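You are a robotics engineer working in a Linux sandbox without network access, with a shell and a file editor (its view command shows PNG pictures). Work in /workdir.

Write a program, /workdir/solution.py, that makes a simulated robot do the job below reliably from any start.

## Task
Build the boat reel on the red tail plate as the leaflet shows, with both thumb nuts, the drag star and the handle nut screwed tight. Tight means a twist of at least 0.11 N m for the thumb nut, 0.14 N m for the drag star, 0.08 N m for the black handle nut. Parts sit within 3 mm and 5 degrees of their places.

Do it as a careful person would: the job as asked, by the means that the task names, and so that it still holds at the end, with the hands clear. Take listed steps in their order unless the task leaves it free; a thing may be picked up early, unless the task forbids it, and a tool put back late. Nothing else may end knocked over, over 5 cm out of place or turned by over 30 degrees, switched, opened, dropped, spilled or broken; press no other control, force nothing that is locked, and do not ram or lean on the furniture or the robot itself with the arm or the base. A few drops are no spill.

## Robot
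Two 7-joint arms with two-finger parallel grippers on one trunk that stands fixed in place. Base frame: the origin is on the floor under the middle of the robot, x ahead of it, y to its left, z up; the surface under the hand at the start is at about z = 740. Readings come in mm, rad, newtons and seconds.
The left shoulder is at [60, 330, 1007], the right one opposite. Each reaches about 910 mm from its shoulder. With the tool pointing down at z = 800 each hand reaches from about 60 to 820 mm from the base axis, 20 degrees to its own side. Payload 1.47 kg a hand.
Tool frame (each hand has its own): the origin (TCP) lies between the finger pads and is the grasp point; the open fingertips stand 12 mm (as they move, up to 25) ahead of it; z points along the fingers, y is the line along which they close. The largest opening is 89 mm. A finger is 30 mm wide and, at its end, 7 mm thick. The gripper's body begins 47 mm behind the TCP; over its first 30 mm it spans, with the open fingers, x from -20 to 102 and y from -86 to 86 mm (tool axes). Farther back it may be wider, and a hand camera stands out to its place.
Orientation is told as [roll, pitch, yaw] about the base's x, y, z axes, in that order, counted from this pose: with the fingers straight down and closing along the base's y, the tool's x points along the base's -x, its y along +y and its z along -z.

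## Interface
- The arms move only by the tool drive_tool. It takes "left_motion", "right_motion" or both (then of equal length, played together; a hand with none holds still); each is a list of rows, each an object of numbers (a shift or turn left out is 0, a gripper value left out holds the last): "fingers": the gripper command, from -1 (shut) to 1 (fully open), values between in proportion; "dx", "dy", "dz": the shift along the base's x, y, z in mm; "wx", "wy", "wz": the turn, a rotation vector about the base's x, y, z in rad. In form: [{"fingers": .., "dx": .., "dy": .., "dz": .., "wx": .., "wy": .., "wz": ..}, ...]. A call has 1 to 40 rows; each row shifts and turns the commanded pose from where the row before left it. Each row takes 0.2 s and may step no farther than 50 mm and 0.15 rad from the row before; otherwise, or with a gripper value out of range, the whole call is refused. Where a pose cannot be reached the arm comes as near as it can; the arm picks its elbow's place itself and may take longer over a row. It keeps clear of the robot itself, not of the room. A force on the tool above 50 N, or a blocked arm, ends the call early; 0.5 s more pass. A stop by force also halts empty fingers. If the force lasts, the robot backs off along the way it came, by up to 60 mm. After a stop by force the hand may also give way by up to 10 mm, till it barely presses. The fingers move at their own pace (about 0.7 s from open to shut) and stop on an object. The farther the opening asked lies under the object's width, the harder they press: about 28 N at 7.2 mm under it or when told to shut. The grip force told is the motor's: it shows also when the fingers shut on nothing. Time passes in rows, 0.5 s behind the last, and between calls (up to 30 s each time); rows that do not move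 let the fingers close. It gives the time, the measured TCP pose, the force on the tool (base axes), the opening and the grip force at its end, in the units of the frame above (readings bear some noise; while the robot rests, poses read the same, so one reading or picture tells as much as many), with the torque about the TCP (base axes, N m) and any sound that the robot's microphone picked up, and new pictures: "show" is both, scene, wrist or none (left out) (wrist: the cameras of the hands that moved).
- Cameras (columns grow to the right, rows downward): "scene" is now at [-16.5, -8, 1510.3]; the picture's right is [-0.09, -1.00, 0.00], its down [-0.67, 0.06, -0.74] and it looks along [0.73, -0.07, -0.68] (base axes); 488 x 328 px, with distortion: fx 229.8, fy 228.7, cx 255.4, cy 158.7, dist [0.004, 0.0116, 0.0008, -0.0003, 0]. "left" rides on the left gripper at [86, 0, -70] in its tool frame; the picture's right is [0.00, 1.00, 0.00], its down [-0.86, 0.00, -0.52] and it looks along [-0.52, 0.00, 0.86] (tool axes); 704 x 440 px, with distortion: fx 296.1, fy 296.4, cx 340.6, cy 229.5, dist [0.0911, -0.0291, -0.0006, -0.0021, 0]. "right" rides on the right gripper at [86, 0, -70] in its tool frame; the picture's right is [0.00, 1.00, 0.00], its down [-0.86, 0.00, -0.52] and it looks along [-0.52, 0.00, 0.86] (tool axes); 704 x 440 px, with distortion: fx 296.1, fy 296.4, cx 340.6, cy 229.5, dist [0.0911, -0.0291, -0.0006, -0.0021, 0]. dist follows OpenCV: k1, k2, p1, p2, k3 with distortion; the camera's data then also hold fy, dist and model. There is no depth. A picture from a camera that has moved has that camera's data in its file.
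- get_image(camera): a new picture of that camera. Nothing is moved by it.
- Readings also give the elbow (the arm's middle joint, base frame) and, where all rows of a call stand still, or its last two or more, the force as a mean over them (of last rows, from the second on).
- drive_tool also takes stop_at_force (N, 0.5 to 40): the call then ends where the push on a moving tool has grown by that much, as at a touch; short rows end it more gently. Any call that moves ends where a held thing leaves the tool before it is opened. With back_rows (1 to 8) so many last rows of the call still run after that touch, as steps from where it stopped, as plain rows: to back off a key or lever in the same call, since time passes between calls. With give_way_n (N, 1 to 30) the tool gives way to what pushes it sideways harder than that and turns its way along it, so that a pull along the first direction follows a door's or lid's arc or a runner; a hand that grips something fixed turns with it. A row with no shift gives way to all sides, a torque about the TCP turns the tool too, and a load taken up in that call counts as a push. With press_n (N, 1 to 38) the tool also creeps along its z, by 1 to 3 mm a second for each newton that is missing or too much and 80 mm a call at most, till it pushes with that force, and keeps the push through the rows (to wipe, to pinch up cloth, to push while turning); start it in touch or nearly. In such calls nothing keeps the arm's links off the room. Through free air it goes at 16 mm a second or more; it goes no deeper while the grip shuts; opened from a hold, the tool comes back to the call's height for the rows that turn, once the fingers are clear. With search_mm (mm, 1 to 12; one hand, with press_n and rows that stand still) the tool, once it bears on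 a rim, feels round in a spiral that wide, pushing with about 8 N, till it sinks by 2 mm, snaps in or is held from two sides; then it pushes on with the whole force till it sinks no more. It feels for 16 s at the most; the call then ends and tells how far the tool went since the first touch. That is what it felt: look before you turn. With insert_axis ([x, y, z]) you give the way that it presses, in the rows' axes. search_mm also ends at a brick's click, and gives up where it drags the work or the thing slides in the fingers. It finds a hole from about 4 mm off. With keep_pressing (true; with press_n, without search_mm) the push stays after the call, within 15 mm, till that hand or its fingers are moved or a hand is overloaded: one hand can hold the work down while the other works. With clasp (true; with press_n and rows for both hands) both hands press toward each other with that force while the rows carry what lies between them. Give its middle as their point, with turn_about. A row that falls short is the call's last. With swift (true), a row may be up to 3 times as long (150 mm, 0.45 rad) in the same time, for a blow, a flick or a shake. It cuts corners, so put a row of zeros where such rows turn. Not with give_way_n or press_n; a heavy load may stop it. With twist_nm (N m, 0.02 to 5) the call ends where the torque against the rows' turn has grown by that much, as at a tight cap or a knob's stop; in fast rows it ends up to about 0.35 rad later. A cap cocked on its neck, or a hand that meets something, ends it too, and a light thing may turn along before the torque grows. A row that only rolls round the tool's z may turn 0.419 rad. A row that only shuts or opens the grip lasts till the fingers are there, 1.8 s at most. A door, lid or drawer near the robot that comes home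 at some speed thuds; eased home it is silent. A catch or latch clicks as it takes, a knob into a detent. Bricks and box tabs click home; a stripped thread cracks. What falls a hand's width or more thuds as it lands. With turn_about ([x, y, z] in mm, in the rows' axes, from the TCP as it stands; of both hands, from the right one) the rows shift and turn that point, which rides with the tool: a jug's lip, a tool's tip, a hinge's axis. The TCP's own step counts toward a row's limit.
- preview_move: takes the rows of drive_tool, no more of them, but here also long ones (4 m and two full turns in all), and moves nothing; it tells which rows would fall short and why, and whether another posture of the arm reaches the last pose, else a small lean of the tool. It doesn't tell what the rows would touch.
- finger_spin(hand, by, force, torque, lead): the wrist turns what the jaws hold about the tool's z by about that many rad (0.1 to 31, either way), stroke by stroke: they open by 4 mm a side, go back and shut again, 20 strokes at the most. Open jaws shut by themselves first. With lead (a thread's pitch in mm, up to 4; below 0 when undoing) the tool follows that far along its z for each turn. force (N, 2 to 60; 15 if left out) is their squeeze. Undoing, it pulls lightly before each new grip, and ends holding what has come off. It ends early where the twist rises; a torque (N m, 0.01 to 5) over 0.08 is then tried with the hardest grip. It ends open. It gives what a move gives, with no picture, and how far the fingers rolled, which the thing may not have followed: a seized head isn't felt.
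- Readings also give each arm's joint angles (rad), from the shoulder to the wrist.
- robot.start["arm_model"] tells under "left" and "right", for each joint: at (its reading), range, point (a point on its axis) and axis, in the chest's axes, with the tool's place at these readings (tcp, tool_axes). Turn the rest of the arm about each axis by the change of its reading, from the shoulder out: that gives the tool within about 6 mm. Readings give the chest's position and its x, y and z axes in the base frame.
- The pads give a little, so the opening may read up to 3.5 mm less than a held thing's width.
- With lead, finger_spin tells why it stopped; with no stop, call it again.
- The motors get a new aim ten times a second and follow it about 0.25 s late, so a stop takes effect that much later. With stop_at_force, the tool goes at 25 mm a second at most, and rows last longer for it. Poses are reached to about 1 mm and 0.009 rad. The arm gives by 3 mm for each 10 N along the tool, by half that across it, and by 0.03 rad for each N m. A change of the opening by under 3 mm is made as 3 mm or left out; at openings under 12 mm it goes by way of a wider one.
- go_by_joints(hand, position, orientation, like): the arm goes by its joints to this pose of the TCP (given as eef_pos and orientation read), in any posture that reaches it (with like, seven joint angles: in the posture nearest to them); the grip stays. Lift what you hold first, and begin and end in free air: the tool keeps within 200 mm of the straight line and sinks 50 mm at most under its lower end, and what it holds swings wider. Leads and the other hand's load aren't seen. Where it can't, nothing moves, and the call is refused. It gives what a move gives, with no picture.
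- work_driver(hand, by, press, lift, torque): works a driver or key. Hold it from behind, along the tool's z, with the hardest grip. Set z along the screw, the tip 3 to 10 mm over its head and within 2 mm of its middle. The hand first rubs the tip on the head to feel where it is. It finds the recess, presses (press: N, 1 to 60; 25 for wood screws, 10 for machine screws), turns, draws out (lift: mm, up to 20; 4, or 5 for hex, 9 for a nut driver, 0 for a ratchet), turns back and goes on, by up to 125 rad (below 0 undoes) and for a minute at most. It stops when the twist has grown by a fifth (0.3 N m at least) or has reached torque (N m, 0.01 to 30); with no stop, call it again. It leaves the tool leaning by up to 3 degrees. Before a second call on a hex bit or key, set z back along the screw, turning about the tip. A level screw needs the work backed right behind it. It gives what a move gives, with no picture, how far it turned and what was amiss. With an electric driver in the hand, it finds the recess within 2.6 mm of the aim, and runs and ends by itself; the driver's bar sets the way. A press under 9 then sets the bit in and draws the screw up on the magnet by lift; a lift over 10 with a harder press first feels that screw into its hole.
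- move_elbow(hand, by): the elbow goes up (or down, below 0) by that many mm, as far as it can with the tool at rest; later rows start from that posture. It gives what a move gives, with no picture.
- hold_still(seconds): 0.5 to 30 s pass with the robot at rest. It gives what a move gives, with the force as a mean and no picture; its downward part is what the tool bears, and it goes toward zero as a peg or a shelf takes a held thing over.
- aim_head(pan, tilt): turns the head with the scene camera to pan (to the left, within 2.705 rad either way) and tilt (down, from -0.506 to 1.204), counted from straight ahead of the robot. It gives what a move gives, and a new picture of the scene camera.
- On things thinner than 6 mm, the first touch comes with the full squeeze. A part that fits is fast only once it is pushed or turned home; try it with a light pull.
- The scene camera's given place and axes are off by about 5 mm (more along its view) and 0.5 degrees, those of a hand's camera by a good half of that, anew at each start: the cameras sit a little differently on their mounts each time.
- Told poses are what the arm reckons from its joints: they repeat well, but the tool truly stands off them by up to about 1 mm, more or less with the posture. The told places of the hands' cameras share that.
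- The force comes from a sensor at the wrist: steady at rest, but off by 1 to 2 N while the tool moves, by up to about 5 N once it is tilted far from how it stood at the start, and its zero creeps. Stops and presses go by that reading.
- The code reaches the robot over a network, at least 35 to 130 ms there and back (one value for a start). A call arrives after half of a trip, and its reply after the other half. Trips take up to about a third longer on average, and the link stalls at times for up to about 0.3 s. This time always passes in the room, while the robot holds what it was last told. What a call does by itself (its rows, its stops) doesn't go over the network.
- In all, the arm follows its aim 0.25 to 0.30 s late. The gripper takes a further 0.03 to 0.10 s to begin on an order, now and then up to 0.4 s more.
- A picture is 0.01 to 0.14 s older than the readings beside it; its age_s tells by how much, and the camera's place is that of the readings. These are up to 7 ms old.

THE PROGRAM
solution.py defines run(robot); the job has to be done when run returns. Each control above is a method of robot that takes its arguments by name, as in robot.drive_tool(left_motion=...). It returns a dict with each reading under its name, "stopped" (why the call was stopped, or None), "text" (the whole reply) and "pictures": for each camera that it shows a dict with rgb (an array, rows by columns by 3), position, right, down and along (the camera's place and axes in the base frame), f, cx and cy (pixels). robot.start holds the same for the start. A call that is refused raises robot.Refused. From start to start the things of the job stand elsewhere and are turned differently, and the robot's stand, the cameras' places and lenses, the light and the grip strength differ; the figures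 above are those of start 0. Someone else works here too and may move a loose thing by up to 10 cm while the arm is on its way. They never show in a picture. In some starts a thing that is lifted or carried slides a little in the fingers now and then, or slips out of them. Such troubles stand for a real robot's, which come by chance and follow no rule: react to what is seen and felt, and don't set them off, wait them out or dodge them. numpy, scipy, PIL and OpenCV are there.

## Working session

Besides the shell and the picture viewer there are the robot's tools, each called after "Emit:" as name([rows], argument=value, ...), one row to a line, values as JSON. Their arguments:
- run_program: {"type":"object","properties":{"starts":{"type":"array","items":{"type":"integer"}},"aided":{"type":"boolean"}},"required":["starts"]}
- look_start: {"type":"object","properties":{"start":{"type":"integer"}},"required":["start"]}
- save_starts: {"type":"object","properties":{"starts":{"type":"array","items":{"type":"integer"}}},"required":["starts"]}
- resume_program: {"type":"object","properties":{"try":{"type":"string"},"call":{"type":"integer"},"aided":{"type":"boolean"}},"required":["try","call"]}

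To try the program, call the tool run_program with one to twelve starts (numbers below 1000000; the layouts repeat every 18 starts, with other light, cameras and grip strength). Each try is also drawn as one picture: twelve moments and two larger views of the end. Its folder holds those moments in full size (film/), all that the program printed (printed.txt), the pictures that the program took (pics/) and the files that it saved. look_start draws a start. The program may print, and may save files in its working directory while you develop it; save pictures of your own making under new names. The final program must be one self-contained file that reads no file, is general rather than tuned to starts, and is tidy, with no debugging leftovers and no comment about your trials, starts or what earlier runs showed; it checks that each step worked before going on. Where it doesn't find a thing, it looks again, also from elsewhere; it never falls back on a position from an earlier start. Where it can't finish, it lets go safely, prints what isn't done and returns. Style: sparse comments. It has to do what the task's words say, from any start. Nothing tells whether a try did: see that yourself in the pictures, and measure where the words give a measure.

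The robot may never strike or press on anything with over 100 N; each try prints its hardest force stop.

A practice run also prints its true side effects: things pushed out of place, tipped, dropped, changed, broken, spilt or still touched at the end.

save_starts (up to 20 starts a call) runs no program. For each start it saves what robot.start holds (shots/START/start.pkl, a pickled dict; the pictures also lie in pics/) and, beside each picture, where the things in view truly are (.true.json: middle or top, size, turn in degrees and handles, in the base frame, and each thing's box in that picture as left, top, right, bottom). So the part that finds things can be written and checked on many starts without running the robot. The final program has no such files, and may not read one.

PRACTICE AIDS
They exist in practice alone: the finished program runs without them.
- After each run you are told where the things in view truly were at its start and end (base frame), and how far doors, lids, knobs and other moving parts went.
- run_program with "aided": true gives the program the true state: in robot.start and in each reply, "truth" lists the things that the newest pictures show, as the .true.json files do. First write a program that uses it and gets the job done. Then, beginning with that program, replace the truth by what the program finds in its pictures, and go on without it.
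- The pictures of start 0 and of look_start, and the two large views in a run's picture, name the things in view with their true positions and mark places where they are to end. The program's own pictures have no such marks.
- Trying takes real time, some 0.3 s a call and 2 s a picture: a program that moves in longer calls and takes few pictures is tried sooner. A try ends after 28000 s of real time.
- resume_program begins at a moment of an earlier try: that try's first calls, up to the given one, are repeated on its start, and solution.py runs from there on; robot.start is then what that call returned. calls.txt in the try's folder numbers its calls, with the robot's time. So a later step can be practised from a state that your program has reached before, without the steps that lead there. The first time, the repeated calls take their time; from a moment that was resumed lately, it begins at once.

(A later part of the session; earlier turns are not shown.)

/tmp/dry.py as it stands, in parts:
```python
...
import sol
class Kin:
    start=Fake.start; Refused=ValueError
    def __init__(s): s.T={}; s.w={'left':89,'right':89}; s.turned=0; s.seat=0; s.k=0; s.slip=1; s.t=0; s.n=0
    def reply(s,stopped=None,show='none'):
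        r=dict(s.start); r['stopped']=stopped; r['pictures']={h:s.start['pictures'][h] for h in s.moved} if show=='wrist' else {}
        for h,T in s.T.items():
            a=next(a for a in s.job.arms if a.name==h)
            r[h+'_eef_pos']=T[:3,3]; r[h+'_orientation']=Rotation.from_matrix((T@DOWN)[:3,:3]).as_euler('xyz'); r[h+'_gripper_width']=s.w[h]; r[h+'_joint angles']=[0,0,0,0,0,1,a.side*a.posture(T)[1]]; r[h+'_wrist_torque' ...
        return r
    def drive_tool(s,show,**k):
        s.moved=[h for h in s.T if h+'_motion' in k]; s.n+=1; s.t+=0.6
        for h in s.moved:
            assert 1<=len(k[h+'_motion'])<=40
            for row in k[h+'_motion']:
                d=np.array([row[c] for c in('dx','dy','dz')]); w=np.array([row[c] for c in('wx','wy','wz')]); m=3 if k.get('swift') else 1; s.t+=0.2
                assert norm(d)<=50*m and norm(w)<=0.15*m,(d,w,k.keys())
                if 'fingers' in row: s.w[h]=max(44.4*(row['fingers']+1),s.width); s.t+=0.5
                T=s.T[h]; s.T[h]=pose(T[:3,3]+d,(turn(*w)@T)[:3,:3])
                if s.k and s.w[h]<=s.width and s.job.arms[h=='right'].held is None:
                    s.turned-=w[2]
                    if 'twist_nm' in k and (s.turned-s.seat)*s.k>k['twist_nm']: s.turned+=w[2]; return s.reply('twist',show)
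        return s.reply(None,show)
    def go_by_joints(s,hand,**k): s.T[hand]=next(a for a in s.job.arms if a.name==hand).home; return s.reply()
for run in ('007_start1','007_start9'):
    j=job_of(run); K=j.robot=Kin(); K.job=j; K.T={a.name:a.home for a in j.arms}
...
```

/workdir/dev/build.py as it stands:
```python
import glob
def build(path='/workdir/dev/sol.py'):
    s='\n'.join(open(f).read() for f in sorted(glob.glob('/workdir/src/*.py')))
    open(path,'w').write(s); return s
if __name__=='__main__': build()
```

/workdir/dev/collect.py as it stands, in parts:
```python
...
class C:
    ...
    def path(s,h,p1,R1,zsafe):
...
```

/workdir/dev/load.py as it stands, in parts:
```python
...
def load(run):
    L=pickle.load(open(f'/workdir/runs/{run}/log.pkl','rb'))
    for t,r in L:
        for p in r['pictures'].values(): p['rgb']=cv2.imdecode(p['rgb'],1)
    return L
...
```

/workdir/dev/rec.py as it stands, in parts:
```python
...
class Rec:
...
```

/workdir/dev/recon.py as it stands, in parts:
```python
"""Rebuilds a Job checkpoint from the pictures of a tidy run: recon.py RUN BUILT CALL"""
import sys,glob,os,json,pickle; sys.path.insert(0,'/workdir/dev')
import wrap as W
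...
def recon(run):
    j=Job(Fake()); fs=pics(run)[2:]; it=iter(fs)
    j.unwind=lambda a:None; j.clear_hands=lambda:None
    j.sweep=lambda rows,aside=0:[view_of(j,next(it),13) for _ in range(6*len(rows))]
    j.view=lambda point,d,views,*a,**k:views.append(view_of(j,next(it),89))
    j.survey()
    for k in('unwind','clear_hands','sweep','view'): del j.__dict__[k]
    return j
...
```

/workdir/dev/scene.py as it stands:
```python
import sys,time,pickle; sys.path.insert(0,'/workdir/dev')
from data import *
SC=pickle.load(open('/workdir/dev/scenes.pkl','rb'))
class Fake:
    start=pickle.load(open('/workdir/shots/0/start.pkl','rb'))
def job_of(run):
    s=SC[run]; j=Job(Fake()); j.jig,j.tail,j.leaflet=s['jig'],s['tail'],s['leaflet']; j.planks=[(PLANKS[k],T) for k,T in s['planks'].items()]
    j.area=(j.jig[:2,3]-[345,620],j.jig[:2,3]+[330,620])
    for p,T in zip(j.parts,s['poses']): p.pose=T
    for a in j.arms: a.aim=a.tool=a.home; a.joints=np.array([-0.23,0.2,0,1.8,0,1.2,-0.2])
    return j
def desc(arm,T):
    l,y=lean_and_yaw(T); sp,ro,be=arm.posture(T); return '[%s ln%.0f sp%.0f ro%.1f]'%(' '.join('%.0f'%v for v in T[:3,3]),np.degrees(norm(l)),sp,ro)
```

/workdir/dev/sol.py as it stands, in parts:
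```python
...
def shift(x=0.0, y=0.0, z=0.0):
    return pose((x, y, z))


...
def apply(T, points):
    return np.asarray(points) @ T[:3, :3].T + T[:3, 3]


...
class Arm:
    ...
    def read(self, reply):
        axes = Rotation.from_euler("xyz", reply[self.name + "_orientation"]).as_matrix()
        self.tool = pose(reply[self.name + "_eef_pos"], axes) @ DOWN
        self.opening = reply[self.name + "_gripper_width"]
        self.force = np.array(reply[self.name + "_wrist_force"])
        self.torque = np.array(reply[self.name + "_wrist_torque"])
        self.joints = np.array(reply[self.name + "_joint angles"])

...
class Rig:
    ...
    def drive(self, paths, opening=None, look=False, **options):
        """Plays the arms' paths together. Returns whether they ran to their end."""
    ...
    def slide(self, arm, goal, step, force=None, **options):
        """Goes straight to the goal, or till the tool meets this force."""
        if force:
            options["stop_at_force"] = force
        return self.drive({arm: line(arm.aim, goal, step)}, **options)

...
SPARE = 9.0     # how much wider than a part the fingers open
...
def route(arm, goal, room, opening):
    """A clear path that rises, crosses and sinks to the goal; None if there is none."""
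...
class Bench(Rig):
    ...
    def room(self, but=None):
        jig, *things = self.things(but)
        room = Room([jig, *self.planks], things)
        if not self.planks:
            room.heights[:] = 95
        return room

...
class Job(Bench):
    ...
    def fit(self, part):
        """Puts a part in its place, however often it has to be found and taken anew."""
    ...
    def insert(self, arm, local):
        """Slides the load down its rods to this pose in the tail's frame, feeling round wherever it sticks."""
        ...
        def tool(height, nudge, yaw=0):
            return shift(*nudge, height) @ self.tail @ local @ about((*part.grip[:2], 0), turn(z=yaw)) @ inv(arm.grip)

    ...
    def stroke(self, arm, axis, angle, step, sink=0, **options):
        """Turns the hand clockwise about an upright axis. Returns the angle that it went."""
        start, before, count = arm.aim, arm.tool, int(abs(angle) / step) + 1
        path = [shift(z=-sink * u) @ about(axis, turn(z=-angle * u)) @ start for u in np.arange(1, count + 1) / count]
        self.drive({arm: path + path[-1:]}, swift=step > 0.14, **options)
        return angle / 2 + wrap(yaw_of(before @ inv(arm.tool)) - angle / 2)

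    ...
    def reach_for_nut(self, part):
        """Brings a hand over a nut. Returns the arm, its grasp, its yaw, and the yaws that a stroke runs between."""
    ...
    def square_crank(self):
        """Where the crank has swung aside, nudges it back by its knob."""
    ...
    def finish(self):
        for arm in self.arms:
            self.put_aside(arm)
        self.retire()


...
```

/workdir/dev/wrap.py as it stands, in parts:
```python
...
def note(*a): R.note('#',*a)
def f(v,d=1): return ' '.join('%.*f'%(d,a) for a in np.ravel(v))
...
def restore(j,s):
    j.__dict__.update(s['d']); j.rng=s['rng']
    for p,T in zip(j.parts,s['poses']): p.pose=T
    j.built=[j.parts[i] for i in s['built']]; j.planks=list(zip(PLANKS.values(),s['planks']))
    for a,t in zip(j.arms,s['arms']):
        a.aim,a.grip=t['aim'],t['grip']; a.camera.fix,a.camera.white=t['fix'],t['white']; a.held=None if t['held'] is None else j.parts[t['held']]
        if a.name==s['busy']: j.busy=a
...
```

```bash
cd /workdir; tail -12 runs/027_start90/calls.txt | cut -c1-260; cat runs/027_start90/printed.txt; cat > /tmp/r90.py <<'E'
import sys,time; sys.path.insert(0,'/workdir/dev')
from recon import *
import sol
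src=open('/tmp/dry.py').read(); exec(src[src.index('class Kin'):src.index('for run in')])
idf=sol.identify; sol.identify=lambda *a:None
j=recon('027_start90'); print(W.f(j.tail[:3,3]))
for p in j.parts: p.pose=j.tail@p.seat
j.built=j.parts[:-1]; p=j.parts[-1]; p.pose=shift(z=8)@p.pose
K=j.robot=Kin(); K.job=j; K.width=p.width
j.refit_reel=lambda *a:None
for dx in (0,3,6,-4):
  T0=j.tail; 
  for q in j.parts: q.pose=shift(x=dx)@q.pose
  j.tail=shift(x=dx)@T0; j.jig=shift(x=dx)@j.jig
  for busy in j.arms:
    for a in j.arms: a.aim=a.tool=a.home; a.joints=np.array([-0.23,0.2,0,1.8,0,1.2,-0.2])
    K.T={a.name:a.home for a in j.arms}; j.busy=busy; t=time.time()
    r=j.reach_for_nut(p); print(dx,busy.name,'->',r[0].name,np.round(r[2:],2),'%.0fs'%(time.time()-t))
    t=time.time(); print('   home route',route(r[0],r[0].home,j.room(),r[0].opening) is not None,'%.0fs'%(time.time()-t))
  for q in j.parts: q.pose=shift(x=-dx)@q.pose
  j.tail=T0; j.jig=shift(x=-dx)@j.jig
E
python3 /tmp/r90.py 2>&1 | cut -c1-200
```

```text
796 1612.5 s drive_tool
797 1613.7 s drive_tool
798 1615.2 s drive_tool
799 1616.2 s drive_tool
800 1619.7 s drive_tool
801 1620.8 s drive_tool
802 1622.3 s drive_tool
803 1625.8 s drive_tool
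804 1630.7 s drive_tool
805 1634.8 s drive_tool
806 1638.9 s drive_tool
807 1639.9 s drive_tool
Stopped: the handle nut is out of reach. Not fitted: handle nut
# SURVEY 5s [688.5 50.1 753.5] y-0.1 -0.4 -0.3 0.8 -3.2 6.1 -3.2 -1.6 -1.0 3.0 2.0 1.8 3.2 6.0 -4.5
#    spool None
#    foot None
#    pillar None
#    pillar None
#    bridge plate None
#    pinion None
#    main gear None
#    drag washer None
#    spacer None
#    side cover None
#    thumb nut None
#    thumb nut None
#    drag star None
#    crank None
#    handle nut None
688.5 50.1 753.5
# STROKES ('left', '225 deg', '[689 27 901 ln0 sp638 ro1.8]')
0 left -> left [4.5 4.5 0.5] 0s
   home route True 0s
# STROKES ('left', '225 deg', '[689 27 901 ln0 sp638 ro1.8]')
0 right -> left [4.5 4.5 0.5] 0s
   home route True 0s
# STROKES ('left', '157 deg', '[691 26 902 ln4 sp637 ro1.4]')
3 left -> left [4.  4.1 1.3] 0s
   home route True 0s
# STROKES ('left', '157 deg', '[691 26 902 ln4 sp637 ro1.4]')
3 right -> left [4.  4.1 1.3] 0s
   home route True 0s
# STROKES ('left', '142 deg', '[693 26 902 ln4 sp637 ro1.3]')
6 left -> left [3.9 3.9 1.4] 0s
   home route True 0s
# STROKES ('left', '142 deg', '[693 26 902 ln4 sp637 ro1.3]')
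6 right -> left [3.9 3.9 1.4] 0s
   home route True 0s
# STROKES ('left', '225 deg', '[685 27 901 ln0 sp635 ro1.6]')
-4 left -> left [4.3 4.3 0.4] 0s
   home route True 0s
# STROKES ('left', '225 deg', '[685 27 901 ln0 sp635 ro1.6]')
-4 right -> left [4.3 4.3 0.4] 0s
   home route True 0s
```

```bash
cd /workdir; cut -c1-220 runs/028_start95/log.txt | head -50; sed -n 605,630p runs/027_start95/calls.txt; cat dev/rec.py; cat /tmp/rs.py
```

```text
t: 1339.0
left_eef_pos: [539.2, 460.2, 979.2]
left_orientation: [-0.005, 0.0, -3.138]
left_wrist_force: [0.1, -0.3, -0.4]
left_wrist_torque: [0.04, -0.03, -0.01]
left_gripper_width: 88.7
left_gripper_force: 0.0
left_joint angles: [0.216, 0.091, -0.497, 1.911, 0.042, 1.148, -0.293]
left_elbow: [135.8, 339.1, 1295.2]
right_eef_pos: [585.6, -69.3, 911.7]
right_orientation: [0.0, 0.0, 2.859]
right_wrist_force: [0.3, 0.1, 2.1]
right_wrist_torque: [0.33, -0.3, 0.04]
right_gripper_width: 17.7
right_gripper_force: 27.8
right_joint angles: [0.438, 0.438, 0.028, 1.62, -0.014, 1.084, 0.752]
right_elbow: [215.2, -256.0, 1250.2]
right joints allow a turn about the tool's z of: [2.443, -4.363]
chest position: [0.1, 0.1, 1007.1]
chest axes: [[1.0, 0.0, 0.0], [0.0, 1.0, 0.0], [0.0, 0.0, 1.0]]
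head pan, tilt: [0.016, 0.894]
618 1340.2    r[585.6 -69.3 911.7|0.002 0.000 2.859] F[0.1 0.3 2.3] M[0.30 -0.32 0.03] w17.7 g28 
619 1341.5    r[585.2 -69.3 910.8|0.000 0.000 2.859] F[0.0 0.3 2.6] M[0.29 -0.31 0.04] w17.3 g28 
620 1342.6    r[585.0 -69.5 909.8|0.000 0.000 2.859] F[-1.9 -1.4 0.8] M[0.23 -0.24 0.02] w27.2 g0 
621 1344.1    r[585.0 -69.2 928.2|0.000 0.001 2.859] F[-1.7 -1.4 0.9] M[0.23 -0.24 0.02] w27.2 g0 
622 1345.4    r[584.9 -69.3 927.8|0.000 0.001 2.859] F[-2.0 -1.3 1.1] M[0.22 -0.28 0.02] w27.2 g0 
623 1351.0   {'swift': True} r[538.8 -459.8 980.3|-0.002 0.000 3.140] F[-1.7 -1.4 1.1] M[0.23 -0.22 0.02] w27.2 g0 
624 1355.0   {'swift': True} r[539.8 -460.0 980.5|-0.002 0.000 3.140] F[-1.7 -1.2 1.1] M[0.19 -0.22 0.02] w27.2 g0 
625 1359.0   {'swift': True} r[539.9 -460.1 979.3|-0.002 -0.002 3.140] F[-1.7 -1.1 1.0] M[0.18 -0.23 0.02] w27.2 g0 
# GO FAILED [534 -50 898 ln39 sp443 ro1.0] -0.04 0.09 -0.24 1.90 0.02 1.15 -0.28
626 1363.3   {'swift': True} r[575.8 40.7 904.1|0.405 -0.244 -1.976] F[-1.5 -0.8 1.3] M[0.19 -0.12 0.14] w88.7 g0 
627 1367.0   {'swift': True} r[649.4 -92.5 867.5|-0.665 -0.155 -2.913] F[-1.8 -1.9 0.7] M[0.19 -0.22 -0.21] w88.7 g0 
628 1372.5   {'swift': True} r[527.7 -35.8 867.0|0.167 -0.696 -0.974] F[-1.8 -0.7 1.3] M[0.20 -0.09 0.19] w88.7 g0 
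629 1376.8   {'swift': True} r[540.2 -460.4 981.1|-0.003 -0.002 -3.141] F[-1.9 -1.0 1.1] M[0.18 -0.25 0.01] w88.7 g0 
630 1380.0   {'swift': True} l[549.9 -92.9 919.9|0.037 -0.544 0.415] F[0.0 -0.3 0.0] M[0.05 -0.04 0.02] w88.7 g0 
631 1385.6   {'swift': True} l[613.1 31.0 842.6|0.670 -0.365 2.990] F[-0.1 -0.6 -1.4] M[-0.05 0.03 -0.03] w88.7 g0 
632 1388.4   {'swift': True} l[534.1 10.7 901.6|0.244 0.138 2.546] F[0.1 -0.3 -0.5] M[0.02 -0.01 0.00] w88.7 g0 
605 1318.0 s drive_tool
606 1320.5 s drive_tool
607 1321.5 s drive_tool
608 1323.8 s drive_tool
609 1327.3 s drive_tool
610 1328.5 s drive_tool
611 1329.4 s drive_tool
612 1330.8 s drive_tool
613 1331.9 s drive_tool
614 1333.3 s drive_tool
615 1334.4 s drive_tool
616 1337.9 s drive_tool
617 1339.0 s drive_tool
618 1340.2 s drive_tool
619 1341.3 s drive_tool
620 1342.7 s drive_tool
621 1345.4 s drive_tool
622 1348.6 s drive_tool
623 1351.2 s drive_tool
624 1352.4 s drive_tool
625 1353.5 s drive_tool
626 1355.1 s drive_tool
627 1357.9 s drive_tool
628 1362.4 s drive_tool
629 1365.7 s drive_tool
630 1370.8 s drive_tool
"""Dev-only wrapper: logs every call (arguments, reply, pictures) to log.pkl as a stream."""
import pickle, cv2, numpy as np, time
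class Rec:
    def __init__(s,robot,n0=0):
        s._r=robot; s.start=robot.start; s.Refused=robot.Refused; s.n=n0; s.tag=''
        s._f=open('log.pkl','wb'); s._t=open('log.txt','w'); s._keep('start',{},robot.start)
    def note(s,*a): print(*a,file=s._t,flush=True)
    def _keep(s,name,kw,r):
        r=dict(r); r['pictures']={c:{**p,'rgb':cv2.imencode('.png',p['rgb'])[1]} for c,p in r.get('pictures',{}).items()}
        r['call']=(s.n,name,kw); pickle.dump((s.tag,r),s._f); s._f.flush()
        if name=='start' or 't' not in r: return
        hs=[h for h in('left','right') if h+'_motion' in kw or kw.get('hand')==h]
        o={k:v for k,v in kw.items() if 'motion' not in k and k not in('show','hand')}
        x=[l for l in r['text'].split('\n') if l and not l.startswith(('t:','left_','right_','chest','head','left joints','right joints'))]
        f=lambda v,d:' '.join('%.*f'%(d,a) for a in v)
        s.note(s.n,'%.1f'%r['t'],s.tag,'' if name=='drive_tool' else name,o or '',*['%s[%s|%s] F[%s] M[%s] w%.1f g%.0f'%(h[0],f(r[h+'_eef_pos'],1),f(r[h+'_orientation'],3),f(r[h+'_wrist_force'],1),f(r[h+'_wrist_torque'],2),r[h+'_gripper_width'],r[h+'_gripper_force']) for h in hs],x or '')
    def __getattr__(s,name):
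        fn=getattr(s._r,name)
        def call(**kw):
            r=fn(**kw); s.n+=1; s._keep(name,kw,r); return r
        return call
def stream(run,decode=True):
    out=[]
    with open(f'/workdir/runs/{run}/log.pkl','rb') as f:
        while True:
            try: t,r=pickle.load(f)
            except (EOFError,pickle.UnpicklingError): break
            if decode:
                for p in r['pictures'].values(): p['rgb']=cv2.imdecode(p['rgb'],1)
            out.append((t,r))
    return out
import sys; sys.path.insert(0,'/workdir/dev')
from recon import *
import time,sol
j=Job(Fake()); W.restore(j,pickle.load(open('/workdir/runs/027_start95/ck617.pkl','rb')))
print([(p.name,p.colour) for p in j.parts])
part=j.parts[-1]
m0=sol.matches
def m(*a,**k):
    r=m0(*a,**k); print('   try',np.median(a[3],0),[(x.middle.round(0).tolist(),'%.2f %.2f %d'%(x.fill,x.edges,np.degrees(tilt_of(x.pose)))) for x in r[:2]]); return r
sol.matches=m
for a,b in((687,698),(709,720),(723,735),(738,749),(752,764)):
    views=[view_of(j,f,13) for f in pics('027_start95') if a<=int(os.path.basename(f)[:3])<=b]
    part.pose=None; t=time.time()
    near = [view for view, _ in Sight(views, j.area).of(j.tail[:3, 3] + 50 * UP, 70, 8)]
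    identify([part],ReelSight(near,j.area,j.things(),part),j.rng); print(a,W.terr(part,part.pose),'%.0fs'%(time.time()-t))
```

```bash
cd /workdir; python3 dev/build.py; cat > solution.py <<'E'
import sys; sys.path.insert(0,'/workdir/dev')
import wrap as W, sol, pickle, traceback
from sol import *
from rec import Rec
def run(robot):
    R=W.R=Rec(robot,617)
    R.start={**robot.start,'pictures':pickle.load(open('/workdir/shots/0/start.pkl','rb'))['pictures']}
    j=Job(R); W.restore(j,pickle.load(open('/workdir/runs/027_start95/ck617.pkl','rb')))
    a=j.busy=j.arms[1]; a.aim=a.tool; p=j.parts[-1]; p.pose=None
    try:
        j.stroke(a,a.tool[:3,3],-1.6,0.13)
        j.slide(a,shift(z=25)@a.aim,3)
        x,y,_=apply(j.tail,(17,24,0))
        j.slide(a,shift(x-a.aim[0,3],y-a.aim[1,3],0)@a.aim,6,4)
        j.slide(a,shift(z=-68)@a.aim,3,3)
        j.drive({a:[a.aim]},p.width+SPARE,look=True)
        j.slide(a,shift(z=75)@a.aim,7,look=True)
        j.fit(p); j.square_crank(); print('built',j.loose)
    except Exception: R.note(traceback.format_exc()); print(traceback.format_exc()[-500:])
    j.finish()
E
```

```text
(no output)
```

Emit:
resume_program(try="027_start95", call=617)

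```text
start 95: the program ran to its end; ended at 1677 s after 124 calls; force stops 0; side effects: none; picture: runs/029_start95/film.png
truly, at the start (base frame, mm): yellow spool middle [489.0, 335.0, 768.0], turned -134.0 degrees; frame pillar middle [488.0, 144.0, 762.0], turned -88.0 degrees; frame pillar middle [695.0, 87.0, 774.0], turned -76.0 degrees; reel foot middle [479.0, 203.0, 762.0], turned 41.0 degrees; bridge plate middle [656.0, 270.0, 794.0], turned -90.0 degrees; steel pinion middle [691.0, -23.0, 746.0], turned 121.0 degrees; brass main gear middle [744.0, 14.0, 744.0], turned -65.0 degrees; black drag washer middle [542.0, -190.0, 760.0], turned -90.0 degrees; brass spacer middle [599.0, -444.0, 755.0], turned 98.0 degrees; red side cover middle [629.0, -217.0, 767.0], turned 1.0 degrees; crank handle middle [645.0, -395.0, 769.0], turned -90.0 degrees; thumb nut middle [430.0, -191.0, 745.0], turned 89.0 degrees; thumb nut middle [669.0, -469.0, 745.0], turned 21.0 degrees; drag star middle [704.0, -324.0, 756.0], turned 21.0 degrees; black handle nut middle [498.0, -376.0, 748.0], turned -54.0 degrees; tail plate middle [590.0, -56.0, 797.0], turned -90.0 degrees
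truly, at the end (base frame, mm): bridge plate middle [591.0, -49.0, 844.0], turned -91.0 degrees; brass spacer middle [591.0, -73.0, 836.0], turned -168.0 degrees; red side cover middle [591.0, -50.0, 829.0], turned -91.0 degrees; crank handle middle [580.0, -72.0, 876.0], turned -92.0 degrees; thumb nut middle [630.0, -51.0, 839.0], turned 59.0 degrees; thumb nut middle [552.0, -49.0, 839.0], turned 2.0 degrees; drag star middle [590.0, -71.0, 851.0], turned 113.0 degrees; black handle nut middle [591.0, -73.0, 877.0], turned -137.0 degrees; drive board middle [617.0, -301.0, 751.0], turned -91.0 degrees; frame board middle [610.0, 195.0, 758.0], turned -90.0 degrees
built set()
```

```bash
cd /workdir; grep -v 'stroke' runs/029_start95/log.txt | cut -c1-200 | head -90
```

```text
618 1342.4   {'swift': False} r[587.8 -73.6 913.9|0.007 -0.007 -1.824] F[0.1 -6.8 4.3] M[0.10 -0.24 0.00] w16.3 g28 
619 1344.9    r[585.4 -69.5 937.8|0.003 -0.002 -1.822] F[-2.0 -1.2 0.9] M[0.21 -0.27 0.02] w16.3 g28 
620 1347.5   {'stop_at_force': 4} r[605.6 -25.3 937.1|0.002 -0.004 -1.822] F[-1.9 -1.5 1.0] M[0.25 -0.26 0.03] w16.3 g28 
621 1353.0   {'stop_at_force': 3} r[606.2 -25.8 870.8|0.002 -0.004 -1.822] F[-1.7 -1.1 1.4] M[0.21 -0.24 0.02] w16.3 g28 ["stopped in row 23 (right hand): the force on the tool changed by as much as w
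622 1354.2    r[606.1 -25.8 870.7|0.002 -0.004 -1.822] F[-1.6 -1.4 1.3] M[0.22 -0.21 0.02] w26.4 g0 
623 1357.1    r[605.7 -25.2 945.7|0.002 -0.002 -1.820] F[-1.9 -1.2 0.9] M[0.20 -0.25 0.01] w26.4 g0 
# FIT handle nut call 623
624 1360.2 handle_nut  {'swift': True} r[539.1 -459.3 979.8|0.000 0.002 3.140] F[-1.8 -0.8 0.9] M[0.14 -0.24 0.02] w26.4 g0 
625 1363.4 handle_nut  {'swift': True} l[453.5 464.9 985.6|-0.009 0.004 -3.138] F[0.0 -0.5 -0.4] M[0.07 -0.03 -0.01] w13.1 g0 r[454.5 -35.2 986.6|0.000 0.000 3.140] F[-1.8 -1.3 1.1] M[0.22 -0.25 0.03]
626 1365.9 handle_nut  {'swift': True} l[453.2 295.0 986.7|-0.001 -0.004 -3.140] F[0.1 0.1 -0.5] M[-0.02 0.00 0.00] w13.1 g0 r[454.2 -203.9 986.4|0.000 0.002 3.140] F[-1.8 -1.1 1.2] M[0.18 -0.24 0.02]
627 1367.8 handle_nut  {'swift': True} l[453.6 124.9 986.4|-0.004 0.003 -3.139] F[0.0 0.0 -0.2] M[0.01 -0.03 0.00] w13.1 g0 r[454.0 -374.8 986.1|0.000 0.000 3.142] F[-1.8 -1.1 1.1] M[0.20 -0.24 0.02] 
628 1369.1 handle_nut  {'swift': True} l[543.1 125.3 961.0|0.000 0.347 -3.138] F[0.1 -0.5 -0.1] M[0.08 -0.03 0.02] w13.1 g0 r[543.0 -374.6 961.8|-0.002 0.351 3.140] F[-2.1 -1.2 1.8] M[0.19 -0.19 0.08]
629 1371.6 handle_nut  {'swift': True} l[542.6 295.3 961.3|-0.004 0.347 3.142] F[0.1 -0.4 -0.3] M[0.07 -0.03 0.02] w13.1 g0 r[543.0 -205.8 961.3|-0.004 0.351 3.140] F[-2.6 -1.0 1.2] M[0.16 -0.28 0.06]
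630 1373.5 handle_nut  {'swift': True} l[543.3 465.3 960.9|-0.002 0.347 3.142] F[-0.1 -0.5 -0.5] M[0.07 -0.07 0.02] w13.1 g0 r[542.7 -35.1 960.8|-0.004 0.351 3.140] F[-2.2 -1.0 1.3] M[0.18 -0.22 0.07]
631 1375.6 handle_nut  {'swift': True} l[618.0 464.9 953.6|-0.002 0.504 3.140] F[-0.1 -0.2 -0.2] M[0.03 -0.06 0.02] w13.1 g0 r[618.3 -34.1 954.0|0.003 0.496 3.140] F[-2.0 -0.9 1.3] M[0.14 -0.15 0.09] 
632 1377.5 handle_nut  {'swift': True} l[618.4 294.4 953.9|-0.003 0.504 3.138] F[-0.3 -0.6 -0.5] M[0.07 -0.11 0.05] w13.1 g0 r[617.9 -204.7 954.7|0.005 0.498 -3.140] F[-2.3 -0.8 1.5] M[0.12 -0.16 0.08
633 1379.3 handle_nut  {'swift': True} l[617.9 125.2 954.2|0.005 0.503 -3.142] F[-0.3 -0.8 -0.1] M[0.10 -0.09 0.05] w13.1 g0 r[617.4 -374.5 953.9|0.002 0.499 -3.140] F[-2.2 -0.9 1.4] M[0.14 -0.17 0.08
634 1380.5 handle_nut  {'swift': True} l[662.9 125.1 953.6|0.005 0.501 -3.140] F[0.0 -0.6 -0.3] M[0.08 -0.06 0.04] w13.1 g0 r[662.4 -374.8 953.5|0.002 0.501 -3.140] F[-2.0 -0.7 1.5] M[0.12 -0.13 0.08]
635 1382.3 handle_nut  {'swift': True} l[662.2 295.2 953.4|-0.003 0.501 3.136] F[0.1 -0.7 -0.3] M[0.09 -0.05 0.05] w13.1 g0 r[662.2 -204.6 953.4|0.002 0.501 -3.140] F[-2.3 -0.9 1.3] M[0.14 -0.18 0.09]
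636 1384.2 handle_nut  {'swift': True} l[662.5 465.2 953.8|-0.003 0.501 3.136] F[0.2 -0.7 -0.3] M[0.09 -0.03 0.05] w13.1 g0 r[662.3 -35.1 954.6|0.000 0.501 -3.142] F[-2.1 -1.2 1.5] M[0.17 -0.14 0.11] 
637 1386.3 handle_nut  {'swift': True} l[603.6 465.2 994.8|-0.005 0.501 3.136] F[0.0 -0.8 -0.3] M[0.11 -0.06 0.05] w13.1 g0 r[603.3 -35.4 993.3|0.000 0.501 -3.142] F[-2.4 -0.9 1.1] M[0.14 -0.21 0.09] 
638 1389.6 handle_nut  {'swift': True} l[539.9 460.1 980.3|0.004 -0.003 -3.138] F[0.1 0.0 -0.2] M[0.00 -0.01 0.00] w88.7 g0 r[540.8 -458.9 979.6|-0.003 0.000 -3.138] F[-2.1 -1.2 1.2] M[0.19 -0.28 0.02
639 1404.1 handle_nut  {'swift': True} l[581.1 -42.5 915.9|-0.218 -0.393 0.958] F[0.3 -0.1 0.1] M[0.02 0.00 0.02] w88.7 g0 
640 1408.7 handle_nut  {'swift': True} l[540.2 458.9 980.1|-0.002 0.000 -3.140] F[0.1 0.1 -0.3] M[-0.01 -0.02 0.00] w88.7 g0 
641 1412.2 handle_nut  {'swift': True} r[617.8 -28.0 906.3|-0.094 -0.440 1.896] F[-2.4 -1.4 0.9] M[0.15 -0.30 -0.14] w88.7 g0 
642 1418.8 handle_nut  {'swift': True} r[594.8 5.5 903.1|0.227 -0.391 -0.534] F[-2.6 -0.8 1.1] M[0.12 -0.25 0.08] w88.7 g0 
# INSPECT 5s handle nut True [607.6 -20.2 842.3] t107 y4
# PLAN 6s handle nut left PARK c7.4 [614 -8 862 ln53 sp597 ro-2.0] [441 -15 770 ln24 sp537 ro-0.3] goal z746 t30 tipz 0.0
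643 1429.4 handle_nut  {'swift': True} r[540.0 -460.4 980.1|-0.002 0.000 3.138] F[-2.4 -0.9 1.1] M[0.15 -0.33 0.02] w88.7 g0 
644 1432.6 handle_nut  {'swift': True} l[635.6 30.9 895.1|-0.004 0.928 1.077] F[-0.5 -0.6 -1.4] M[-0.09 0.00 0.00] w30.0 g0 
645 1434.7 handle_nut  {'stop_at_force': 5} l[622.5 7.0 875.5|-0.002 0.930 1.077] F[-0.4 -0.7 -1.2] M[-0.07 0.00 0.00] w30.0 g0 
646 1438.0 handle_nut  {'stop_at_force': 4} l[614.7 -7.9 862.1|0.004 0.922 1.082] F[-0.3 -0.6 -1.2] M[-0.08 0.01 -0.01] w30.0 g0 
647 1439.0 handle_nut   l[614.7 -8.0 862.2|0.004 0.922 1.082] F[-0.3 -0.6 -1.2] M[-0.07 0.00 -0.01] w18.4 g28 
648 1441.2 handle_nut   l[614.2 -7.6 897.3|0.005 0.922 1.084] F[-0.4 -0.9 -1.5] M[-0.07 0.01 -0.02] w18.4 g28 
# PICK True
649 1445.8 handle_nut  {'swift': True} l[440.7 -14.3 796.1|0.002 -0.424 1.960] F[0.4 0.4 0.0] M[-0.07 0.03 0.03] w18.4 g28 
# GRIP moved -0.0 -0.1 0.0 0.0 -0.0 0.0 e0.34 n29 [434.4 0.6 777.6] t30 y-68
650 1446.8 handle_nut   l[440.6 -14.5 796.3|0.002 -0.424 1.959] F[0.3 0.4 -0.2] M[-0.06 0.02 0.02] w18.4 g28 
651 1450.5 handle_nut  {'stop_at_force': 3} l[440.7 -14.5 770.4|0.002 -0.426 1.960] F[0.3 0.3 0.5] M[-0.02 0.02 0.02] w18.4 g28 ["stopped in row 14 (left hand): the force on the tool changed by as muc
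652 1451.6 handle_nut   l[440.8 -14.4 770.4|0.002 -0.426 1.969] F[0.0 0.2 0.2] M[-0.04 -0.03 0.00] w27.2 g0 
653 1453.8 handle_nut   l[449.4 -35.7 820.6|0.002 -0.425 1.967] F[0.5 0.1 -0.1] M[-0.01 0.05 0.02] w27.2 g0 
654 1456.8 handle_nut  {'swift': True} l[433.2 16.6 801.1|0.201 -0.010 2.651] F[-0.1 -0.3 -0.5] M[0.02 -0.03 -0.01] w88.7 g0 
655 1459.0 handle_nut  {'swift': True} l[422.6 16.5 821.2|0.033 -0.244 1.396] F[0.2 0.0 0.0] M[-0.01 0.00 0.00] w88.7 g0 
656 1462.9 handle_nut  {'swift': True} l[539.6 459.5 980.5|0.000 0.003 -3.138] F[0.1 -0.2 -0.1] M[0.02 -0.01 0.00] w88.7 g0 
657 1466.3 handle_nut  {'swift': True} r[360.8 -11.9 820.2|0.250 -0.124 -2.339] F[-2.1 -0.8 1.2] M[0.17 -0.25 0.12] w88.7 g0 
# INSPECT 1s handle nut True [431.3 -1.3 747.6] t92 y20
# PLAN 4s handle nut right PARK c6.9 [434 -9 769 ln14 sp404 ro-1.6] [421 6 769 ln48 sp404 ro-2.2] goal z745 t30 tipz 10.0
658 1474.2 handle_nut  {'swift': True} r[438.7 -21.5 822.3|-0.002 -0.245 1.955] F[-2.6 -1.1 1.0] M[0.14 -0.35 -0.07] w29.6 g0 
659 1476.3 handle_nut  {'stop_at_force': 5} r[436.2 -10.9 789.9|0.000 -0.244 1.946] F[-2.4 -1.2 1.3] M[0.16 -0.34 -0.07] w29.6 g0 
660 1478.8 handle_nut  {'stop_at_force': 4} r[434.2 -6.9 768.2|0.000 -0.243 1.946] F[-2.5 -1.4 1.2] M[0.17 -0.36 -0.08] w29.6 g0 
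661 1479.8 handle_nut   r[434.3 -6.9 768.5|-0.002 -0.244 1.946] F[-2.2 -1.2 1.9] M[0.19 -0.36 -0.07] w18.1 g28 
662 1482.1 handle_nut   r[433.9 -6.4 804.0|0.000 -0.244 1.946] F[-2.4 -1.1 0.9] M[0.14 -0.33 -0.07] w18.1 g27 
# PICK True
663 1485.5 handle_nut  {'swift': True} r[422.8 5.3 794.6|-0.002 0.838 2.744] F[-2.3 -0.9 1.3] M[0.15 -0.07 0.21] w18.1 g28 
# GRIP moved -1.4 -0.0 0.0 -0.0 0.0 -0.0 e0.51 n35 [436.7 -0.5 776.1] t30 y157
664 1486.4 handle_nut   r[421.4 6.4 795.4|-0.001 0.836 2.753] F[-2.4 -1.2 1.1] M[0.18 -0.10 0.25] w18.1 g28 
665 1490.3 handle_nut  {'stop_at_force': 3} r[421.7 5.7 768.4|-0.001 0.836 2.751] F[-2.4 -0.8 1.5] M[0.16 -0.10 0.22] w18.1 g28 ["stopped in row 14 (right hand): the force on the tool changed by as mu
666 1491.3 handle_nut   r[421.7 5.7 768.4|-0.001 0.836 2.753] F[-2.4 -0.9 1.4] M[0.17 -0.07 0.22] w27.2 g0 
667 1493.6 handle_nut   r[384.2 20.8 805.0|-0.001 0.836 2.753] F[-2.3 -1.0 1.3] M[0.17 -0.07 0.22] w27.2 g0 
668 1497.0 handle_nut  {'swift': True} r[428.9 1.5 798.6|0.073 -0.108 -2.123] F[-2.1 -0.9 1.2] M[0.18 -0.27 0.08] w88.7 g0 
669 1500.7 handle_nut  {'swift': True} r[440.7 15.6 826.0|0.123 -0.232 1.948] F[-2.3 -1.3 0.7] M[0.19 -0.32 -0.07] w88.7 g0 
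670 1506.6 handle_nut  {'swift': True} r[398.8 -27.1 811.3|0.490 -0.168 -1.683] F[-2.4 -1.0 1.3] M[0.19 -0.19 0.17] w88.7 g0 
# INSPECT 2s handle nut True [432.1 0.5 747.4] t0 y119
# PLAN 1s handle nut right  c0.2 [432 1 768 ln0 sp422 ro0.1] [590 -73 897 ln0 sp531 ro0.9] goal z869 t0 tipz 3.0
671 1510.8 handle_nut  {'swift': True} r[432.3 1.4 822.7|0.000 -0.005 -2.346] F[-2.0 -1.5 1.1] M[0.24 -0.27 0.03] w30.0 g0 
672 1513.0 handle_nut  {'stop_at_force': 5} r[431.8 0.1 790.0|0.000 0.002 -2.346] F[-2.3 -1.1 1.0] M[0.19 -0.31 0.03] w30.0 g0 
673 1515.4 handle_nut  {'stop_at_force': 4} r[432.3 0.3 768.7|0.000 0.002 -2.346] F[-2.3 -1.1 1.2] M[0.19 -0.31 0.03] w30.0 g0 
674 1516.5 handle_nut   r[432.3 0.2 768.7|0.000 0.002 -2.346] F[-2.2 -1.4 1.1] M[0.23 -0.31 0.03] w18.4 g28 
675 1519.0 handle_nut   r[432.1 0.5 804.0|0.000 0.004 -2.346] F[-2.4 -1.1 1.0] M[0.18 -0.33 0.03] w18.4 g28 
# PICK True
676 1522.6 handle_nut  {'swift': True} r[590.1 -73.0 916.7|-0.002 0.001 -1.812] F[-2.2 -1.2 1.2] M[0.21 -0.30 0.03] w18.4 g28 
# GRIP moved -0.0 1.0 -0.0 -0.0 -0.0 -0.0 e0.66 n42 [591.0 -72.7 895.4] t0 y-74
# REEL [591.5 -49.2 751.9] y1.2
677 1523.6 handle_nut   r[591.1 -72.9 915.7|-0.002 0.001 -1.812] F[-2.2 -1.5 1.1] M[0.24 -0.30 0.03] w18.4 g28 
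678 1524.5 handle_nut   r[591.0 -71.9 914.7|-0.002 0.001 -1.812] F[-2.5 -1.6 0.9] M[0.26 -0.34 0.03] w18.4 g28 
679 1527.1 handle_nut  {'stop_at_force': 3.5} r[591.0 -72.6 904.8|-0.002 0.000 -1.812] F[-3.1 -2.4 3.3] M[0.15 -0.26 0.03] w18.4 g28 
# peck h7.2 at -0.1 -0.2 F -3.1 -2.4 3.3 
680 1528.5 handle_nut   r[590.6 -73.5 905.2|-0.002 0.005 -1.810] F[-1.5 1.3 1.0] M[0.28 -0.34 0.01] w18.4 g28 
681 1530.0 handle_nut   r[591.2 -72.1 905.2|-0.002 -0.004 -1.814] F[-3.7 -4.8 2.8] M[0.14 -0.32 0.05] w18.4 g28 
682 1531.1 handle_nut   r[591.1 -72.6 905.0|-0.001 0.000 -1.811] F[-2.9 -2.4 0.8] M[0.18 -0.39 0.02] w18.4 g28 
# CAUGHT True h7.4
683 1534.5 handle_nut  {'swift': False} r[591.5 -72.3 904.9|0.002 0.000 2.864] F[-3.9 -3.9 2.6] M[0.17 -0.33 0.04] w18.4 g28 
# BITES True w0.9 False
# INSERT True h7.3
684 1535.6 handle_nut   r[591.3 -71.2 903.9|0.002 0.000 2.873] F[-2.5 -1.2 0.9] M[0.20 -0.33 0.03] w26.8 g0 
685 1537.2 handle_nut   r[591.8 -71.2 921.8|0.002 0.002 2.873] F[-2.4 -1.1 1.0] M[0.18 -0.33 0.02] w26.8 g0 
# STROKES ('left', '225 deg', '[592 -72 900 ln0 sp607 ro1.7]')
686 1540.1 handle_nut  {'swift': True} r[539.4 -460.5 980.6|-0.002 0.002 3.138] F[-2.4 -1.2 1.2] M[0.20 -0.33 0.02] w26.8 g0 
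687 1543.4 handle_nut  {'swift': True} l[591.1 -72.8 918.2|-0.002 0.002 -2.077] F[0.0 -0.4 -0.7] M[0.06 -0.03 -0.02] w26.8 g0 
# REEL [590.6 -50.2 751.9] y1.2
```

View /workdir/runs/029_start95/film.png

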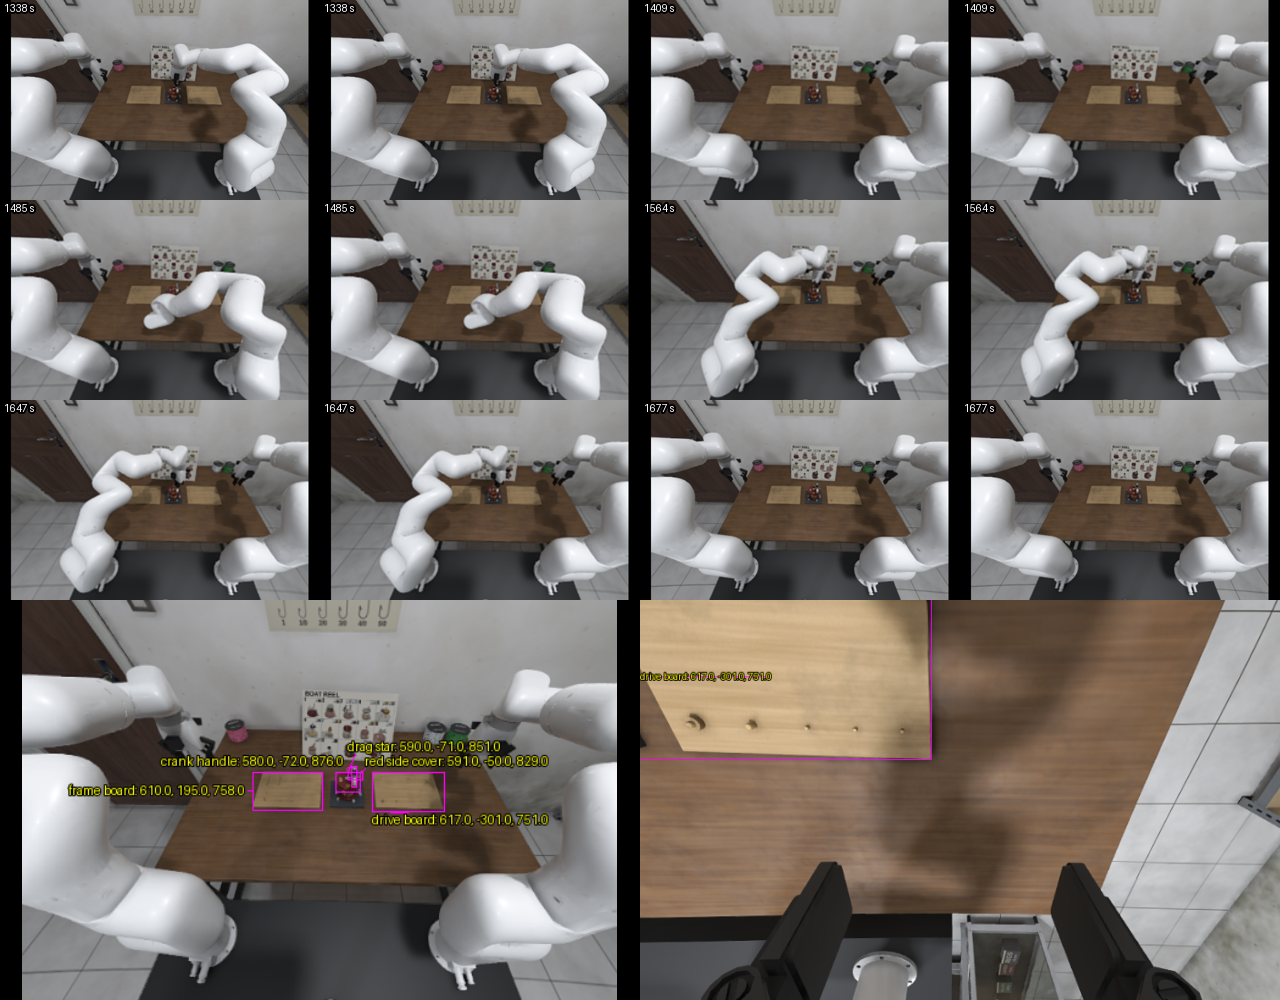

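```bash
cd /workdir; grep -H "left the tool" runs/0{17,18,19,20,21,22,23,24,25,26}*/log.txt 2>/dev/null | sed -e 's/runs.//; s/.log.txt//' | cut -c1-150 | awk '{print}' | head -60; ls -d runs/0{17,18,19,20,21,22,23,24,25,26}* | wc -l
```

```text
017_start10:54 178.7 foot  {'swift': True} r[591.1 -14.8 895.4|0.000 0.260 -1.572] F[-0.2 0.5 -0.5] M[-0.04 -0.03 0.00] w0.0 g17 ['stopped in row 10 (
018_start18:144 414.6 main_gear  {'swift': True} l[604.2 247.5 860.9|0.000 0.002 2.934] F[0.0 0.3 0.3] M[-0.02 -0.01 0.01] w0.0 g19 ['stopped in row 5
018_start22:306 816.1 thumb_nut  {'swift': True} l[438.7 -6.1 801.8|-0.483 -0.037 1.976] F[-0.3 0.6 0.4] M[-0.11 0.01 -0.03] w0.0 g23 ['stopped in row
018_start22:645 1507.8 handle_nut  {'swift': True} r[574.7 -231.4 881.4|-0.030 -0.009 3.111] F[-0.4 -0.1 -0.5] M[0.00 -0.09 0.02] w0.0 g23 ['stopped i
018_start26:182 464.6 spacer  {'swift': True} r[570.6 -146.5 881.1|0.003 0.000 -2.800] F[0.1 0.2 0.0] M[-0.07 -0.02 -0.02] w0.0 g23 ['stopped in row 7
018_start26:440 985.4 drag_star  {'swift': True} r[764.1 -270.7 845.2|-0.002 0.089 -2.421] F[-0.2 0.2 0.0] M[-0.08 -0.05 0.01] w0.0 g20 ['stopped in r
019_start24:171 465.8 side_cover  {'swift': True} r[702.8 -186.7 934.1|0.000 0.002 -1.832] F[-0.3 0.1 -0.3] M[-0.02 -0.05 0.00] w0.0 g22 ['stopped in 
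021_start10:247 450.9 thumb_nut  {'twist_nm': 0.07, 'swift': True} r[550.5 -48.8 866.9|-0.002 0.000 2.887] F[0.0 0.3 -0.1] M[-0.04 -0.01 0.01] w0.0 g1
021_start10:251 456.1 thumb_nut   r[551.1 -50.1 867.0|-0.002 0.000 1.745] F[-0.1 0.6 -0.4] M[-0.07 0.00 0.01] w0.0 g20 ['stopped in row 3 (right hand)
021_start10:266 473.8 thumb_nut   r[551.0 -50.7 867.0|0.002 0.002 -3.044] F[-0.4 -0.1 1.9] M[-0.05 -0.02 0.01] w0.0 g20 ['stopped in row 2 (right hand
021_start10:288 498.2 thumb_nut   r[550.6 -50.5 866.9|0.000 0.001 -3.042] F[-0.3 -0.7 2.3] M[0.00 -0.03 0.01] w0.0 g18 ['stopped in row 2 (right hand)
021_start10:289 499.0 thumb_nut   r[550.2 -50.5 866.9|0.000 0.002 -3.128] F[-0.2 0.3 0.4] M[-0.01 -0.03 0.00] w0.0 g20 ['stopped in row 2 (right hand)
021_start10:310 522.2 thumb_nut   r[551.3 -49.4 866.9|-0.003 0.000 2.993] F[-0.2 0.1 2.3] M[-0.04 -0.02 0.00] w0.0 g20 ['stopped in row 3 (right hand)
021_start10:318 534.4 thumb_nut   r[551.1 -50.2 866.9|-0.002 0.000 3.026] F[-0.7 0.1 1.8] M[-0.03 -0.02 0.00] w0.0 g18 ['stopped in row 3 (right hand)
022_start58:690 1456.9 handle_nut  {'swift': True} l[617.8 297.1 896.3|-0.004 0.498 3.138] F[-0.1 0.2 -0.5] M[0.03 -0.04 -0.05] w12.8 g0 r[617.6 -202.
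022_start58:735 1566.6 handle_nut  {'swift': True} r[686.4 -156.9 849.3|0.051 0.567 -1.752] F[-1.6 -0.3 -0.3] M[0.10 -0.23 -0.12] w0.0 g22 ['stops so 
022_start61:769 1532.6 handle_nut  {'swift': True, 'twist_nm': 0.08} r[643.1 -121.6 913.7|0.003 0.000 -1.136] F[-0.8 -0.8 1.5] M[0.11 0.00 -0.03] w0.0
022_start61:795 1579.7 handle_nut  {'swift': True, 'twist_nm': 0.08} r[642.3 -120.6 911.4|0.005 0.011 -2.189] F[-0.1 -1.0 1.7] M[0.11 0.03 -0.03] w0.0
022_start61:821 1631.1 handle_nut  {'swift': True, 'twist_nm': 0.08} r[642.5 -122.6 909.4|-0.002 0.005 -2.815] F[-0.3 -0.7 1.5] M[0.11 0.04 -0.03] w0.
023_start34:359 613.8 thumb_nut   r[539.1 109.0 861.5|0.002 -0.002 2.476] F[-0.9 -0.1 0.7] M[0.12 0.09 -0.01] w0.0 g17 ['stopped in row 15 (right hand
023_start34:363 620.4 thumb_nut   r[534.7 99.9 861.5|0.002 0.000 -3.042] F[-1.8 0.0 0.6] M[0.05 0.08 -0.01] w0.0 g19 ['stopped in row 9 (right hand): 
023_start59:356 583.7 thumb_nut   r[540.2 -40.8 861.7|0.000 0.002 2.444] F[-0.5 0.2 -0.1] M[0.08 -0.01 0.02] w0.0 g15 ['stopped in row 15 (right hand)
023_start59:360 591.0 thumb_nut   r[533.7 -48.2 861.5|0.007 -0.012 3.033] F[-1.8 -0.8 0.2] M[0.03 -0.04 0.00] w0.0 g17 ['stopped in row 10 (right hand
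024_start68:117 339.4 main_gear  {'swift': True} l[663.2 14.6 888.7|0.000 0.178 2.091] F[0.1 0.3 0.1] M[-0.06 0.02 -0.03] w0.0 g20 ['stopped in row 6 
026_start88:168 406.1 main_gear   l[814.5 374.6 803.4|-0.007 0.964 2.056] F[1.1 -3.2 2.0] M[0.48 0.20 0.07] w0.0 g22 ['stopped in row 8 (left hand): t
026_start88:219 549.6 side_cover   r[670.8 -28.6 821.4|-0.004 -0.003 1.873] F[-0.9 0.1 -0.4] M[0.01 -0.15 0.01] w0.0 g22 ['stopped in row 6 (right han
026_start88:599 1226.2 drag_star  {'swift': True} r[673.5 -90.3 880.0|-0.054 -0.082 -2.735] F[-1.1 0.7 -1.5] M[-0.09 -0.14 0.02] w0.0 g16 ['stopped in
026_start88:690 1444.4 handle_nut  {'swift': True} r[550.7 -97.8 890.8|0.000 -0.005 -2.733] F[-1.2 0.4 -1.4] M[-0.03 -0.17 0.03] w0.0 g23 ['heard: thu
51
```

```bash
cd /workdir; for r in runs/022* runs/026*; do echo -n "$r: "; grep -c "PICK True" $r/log.txt | tr '\n' ' '; grep -c "PICK False" $r/log.txt | tr '\n' ' '; grep "GRIP moved" $r/log.txt | awk '{d=sqrt($4*$4+$6*$6); if(d>2.5) printf "[%s %s %s %s] ",$4,$5,$6,$8}'; echo; done
```

```text
runs/022_start54: 16 0 
runs/022_start55: 15 0 
runs/022_start56: 16 0 
runs/022_start57: 16 1 
runs/022_start58: 19 0 
runs/022_start59: 12 0 
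runs/022_start61: 17 0 
runs/022_start63: 14 1 
runs/022_start68: 22 0 
runs/022_start71: 15 0 
runs/026_start76: 17 0 
runs/026_start78: 15 0 
runs/026_start80: 15 1 
runs/026_start81: 19 0 
runs/026_start82: 15 1 
runs/026_start83: 15 0 
runs/026_start84: 15 0 
runs/026_start85: 16 0 
runs/026_start87: 15 0 
runs/026_start88: 17 3 
```

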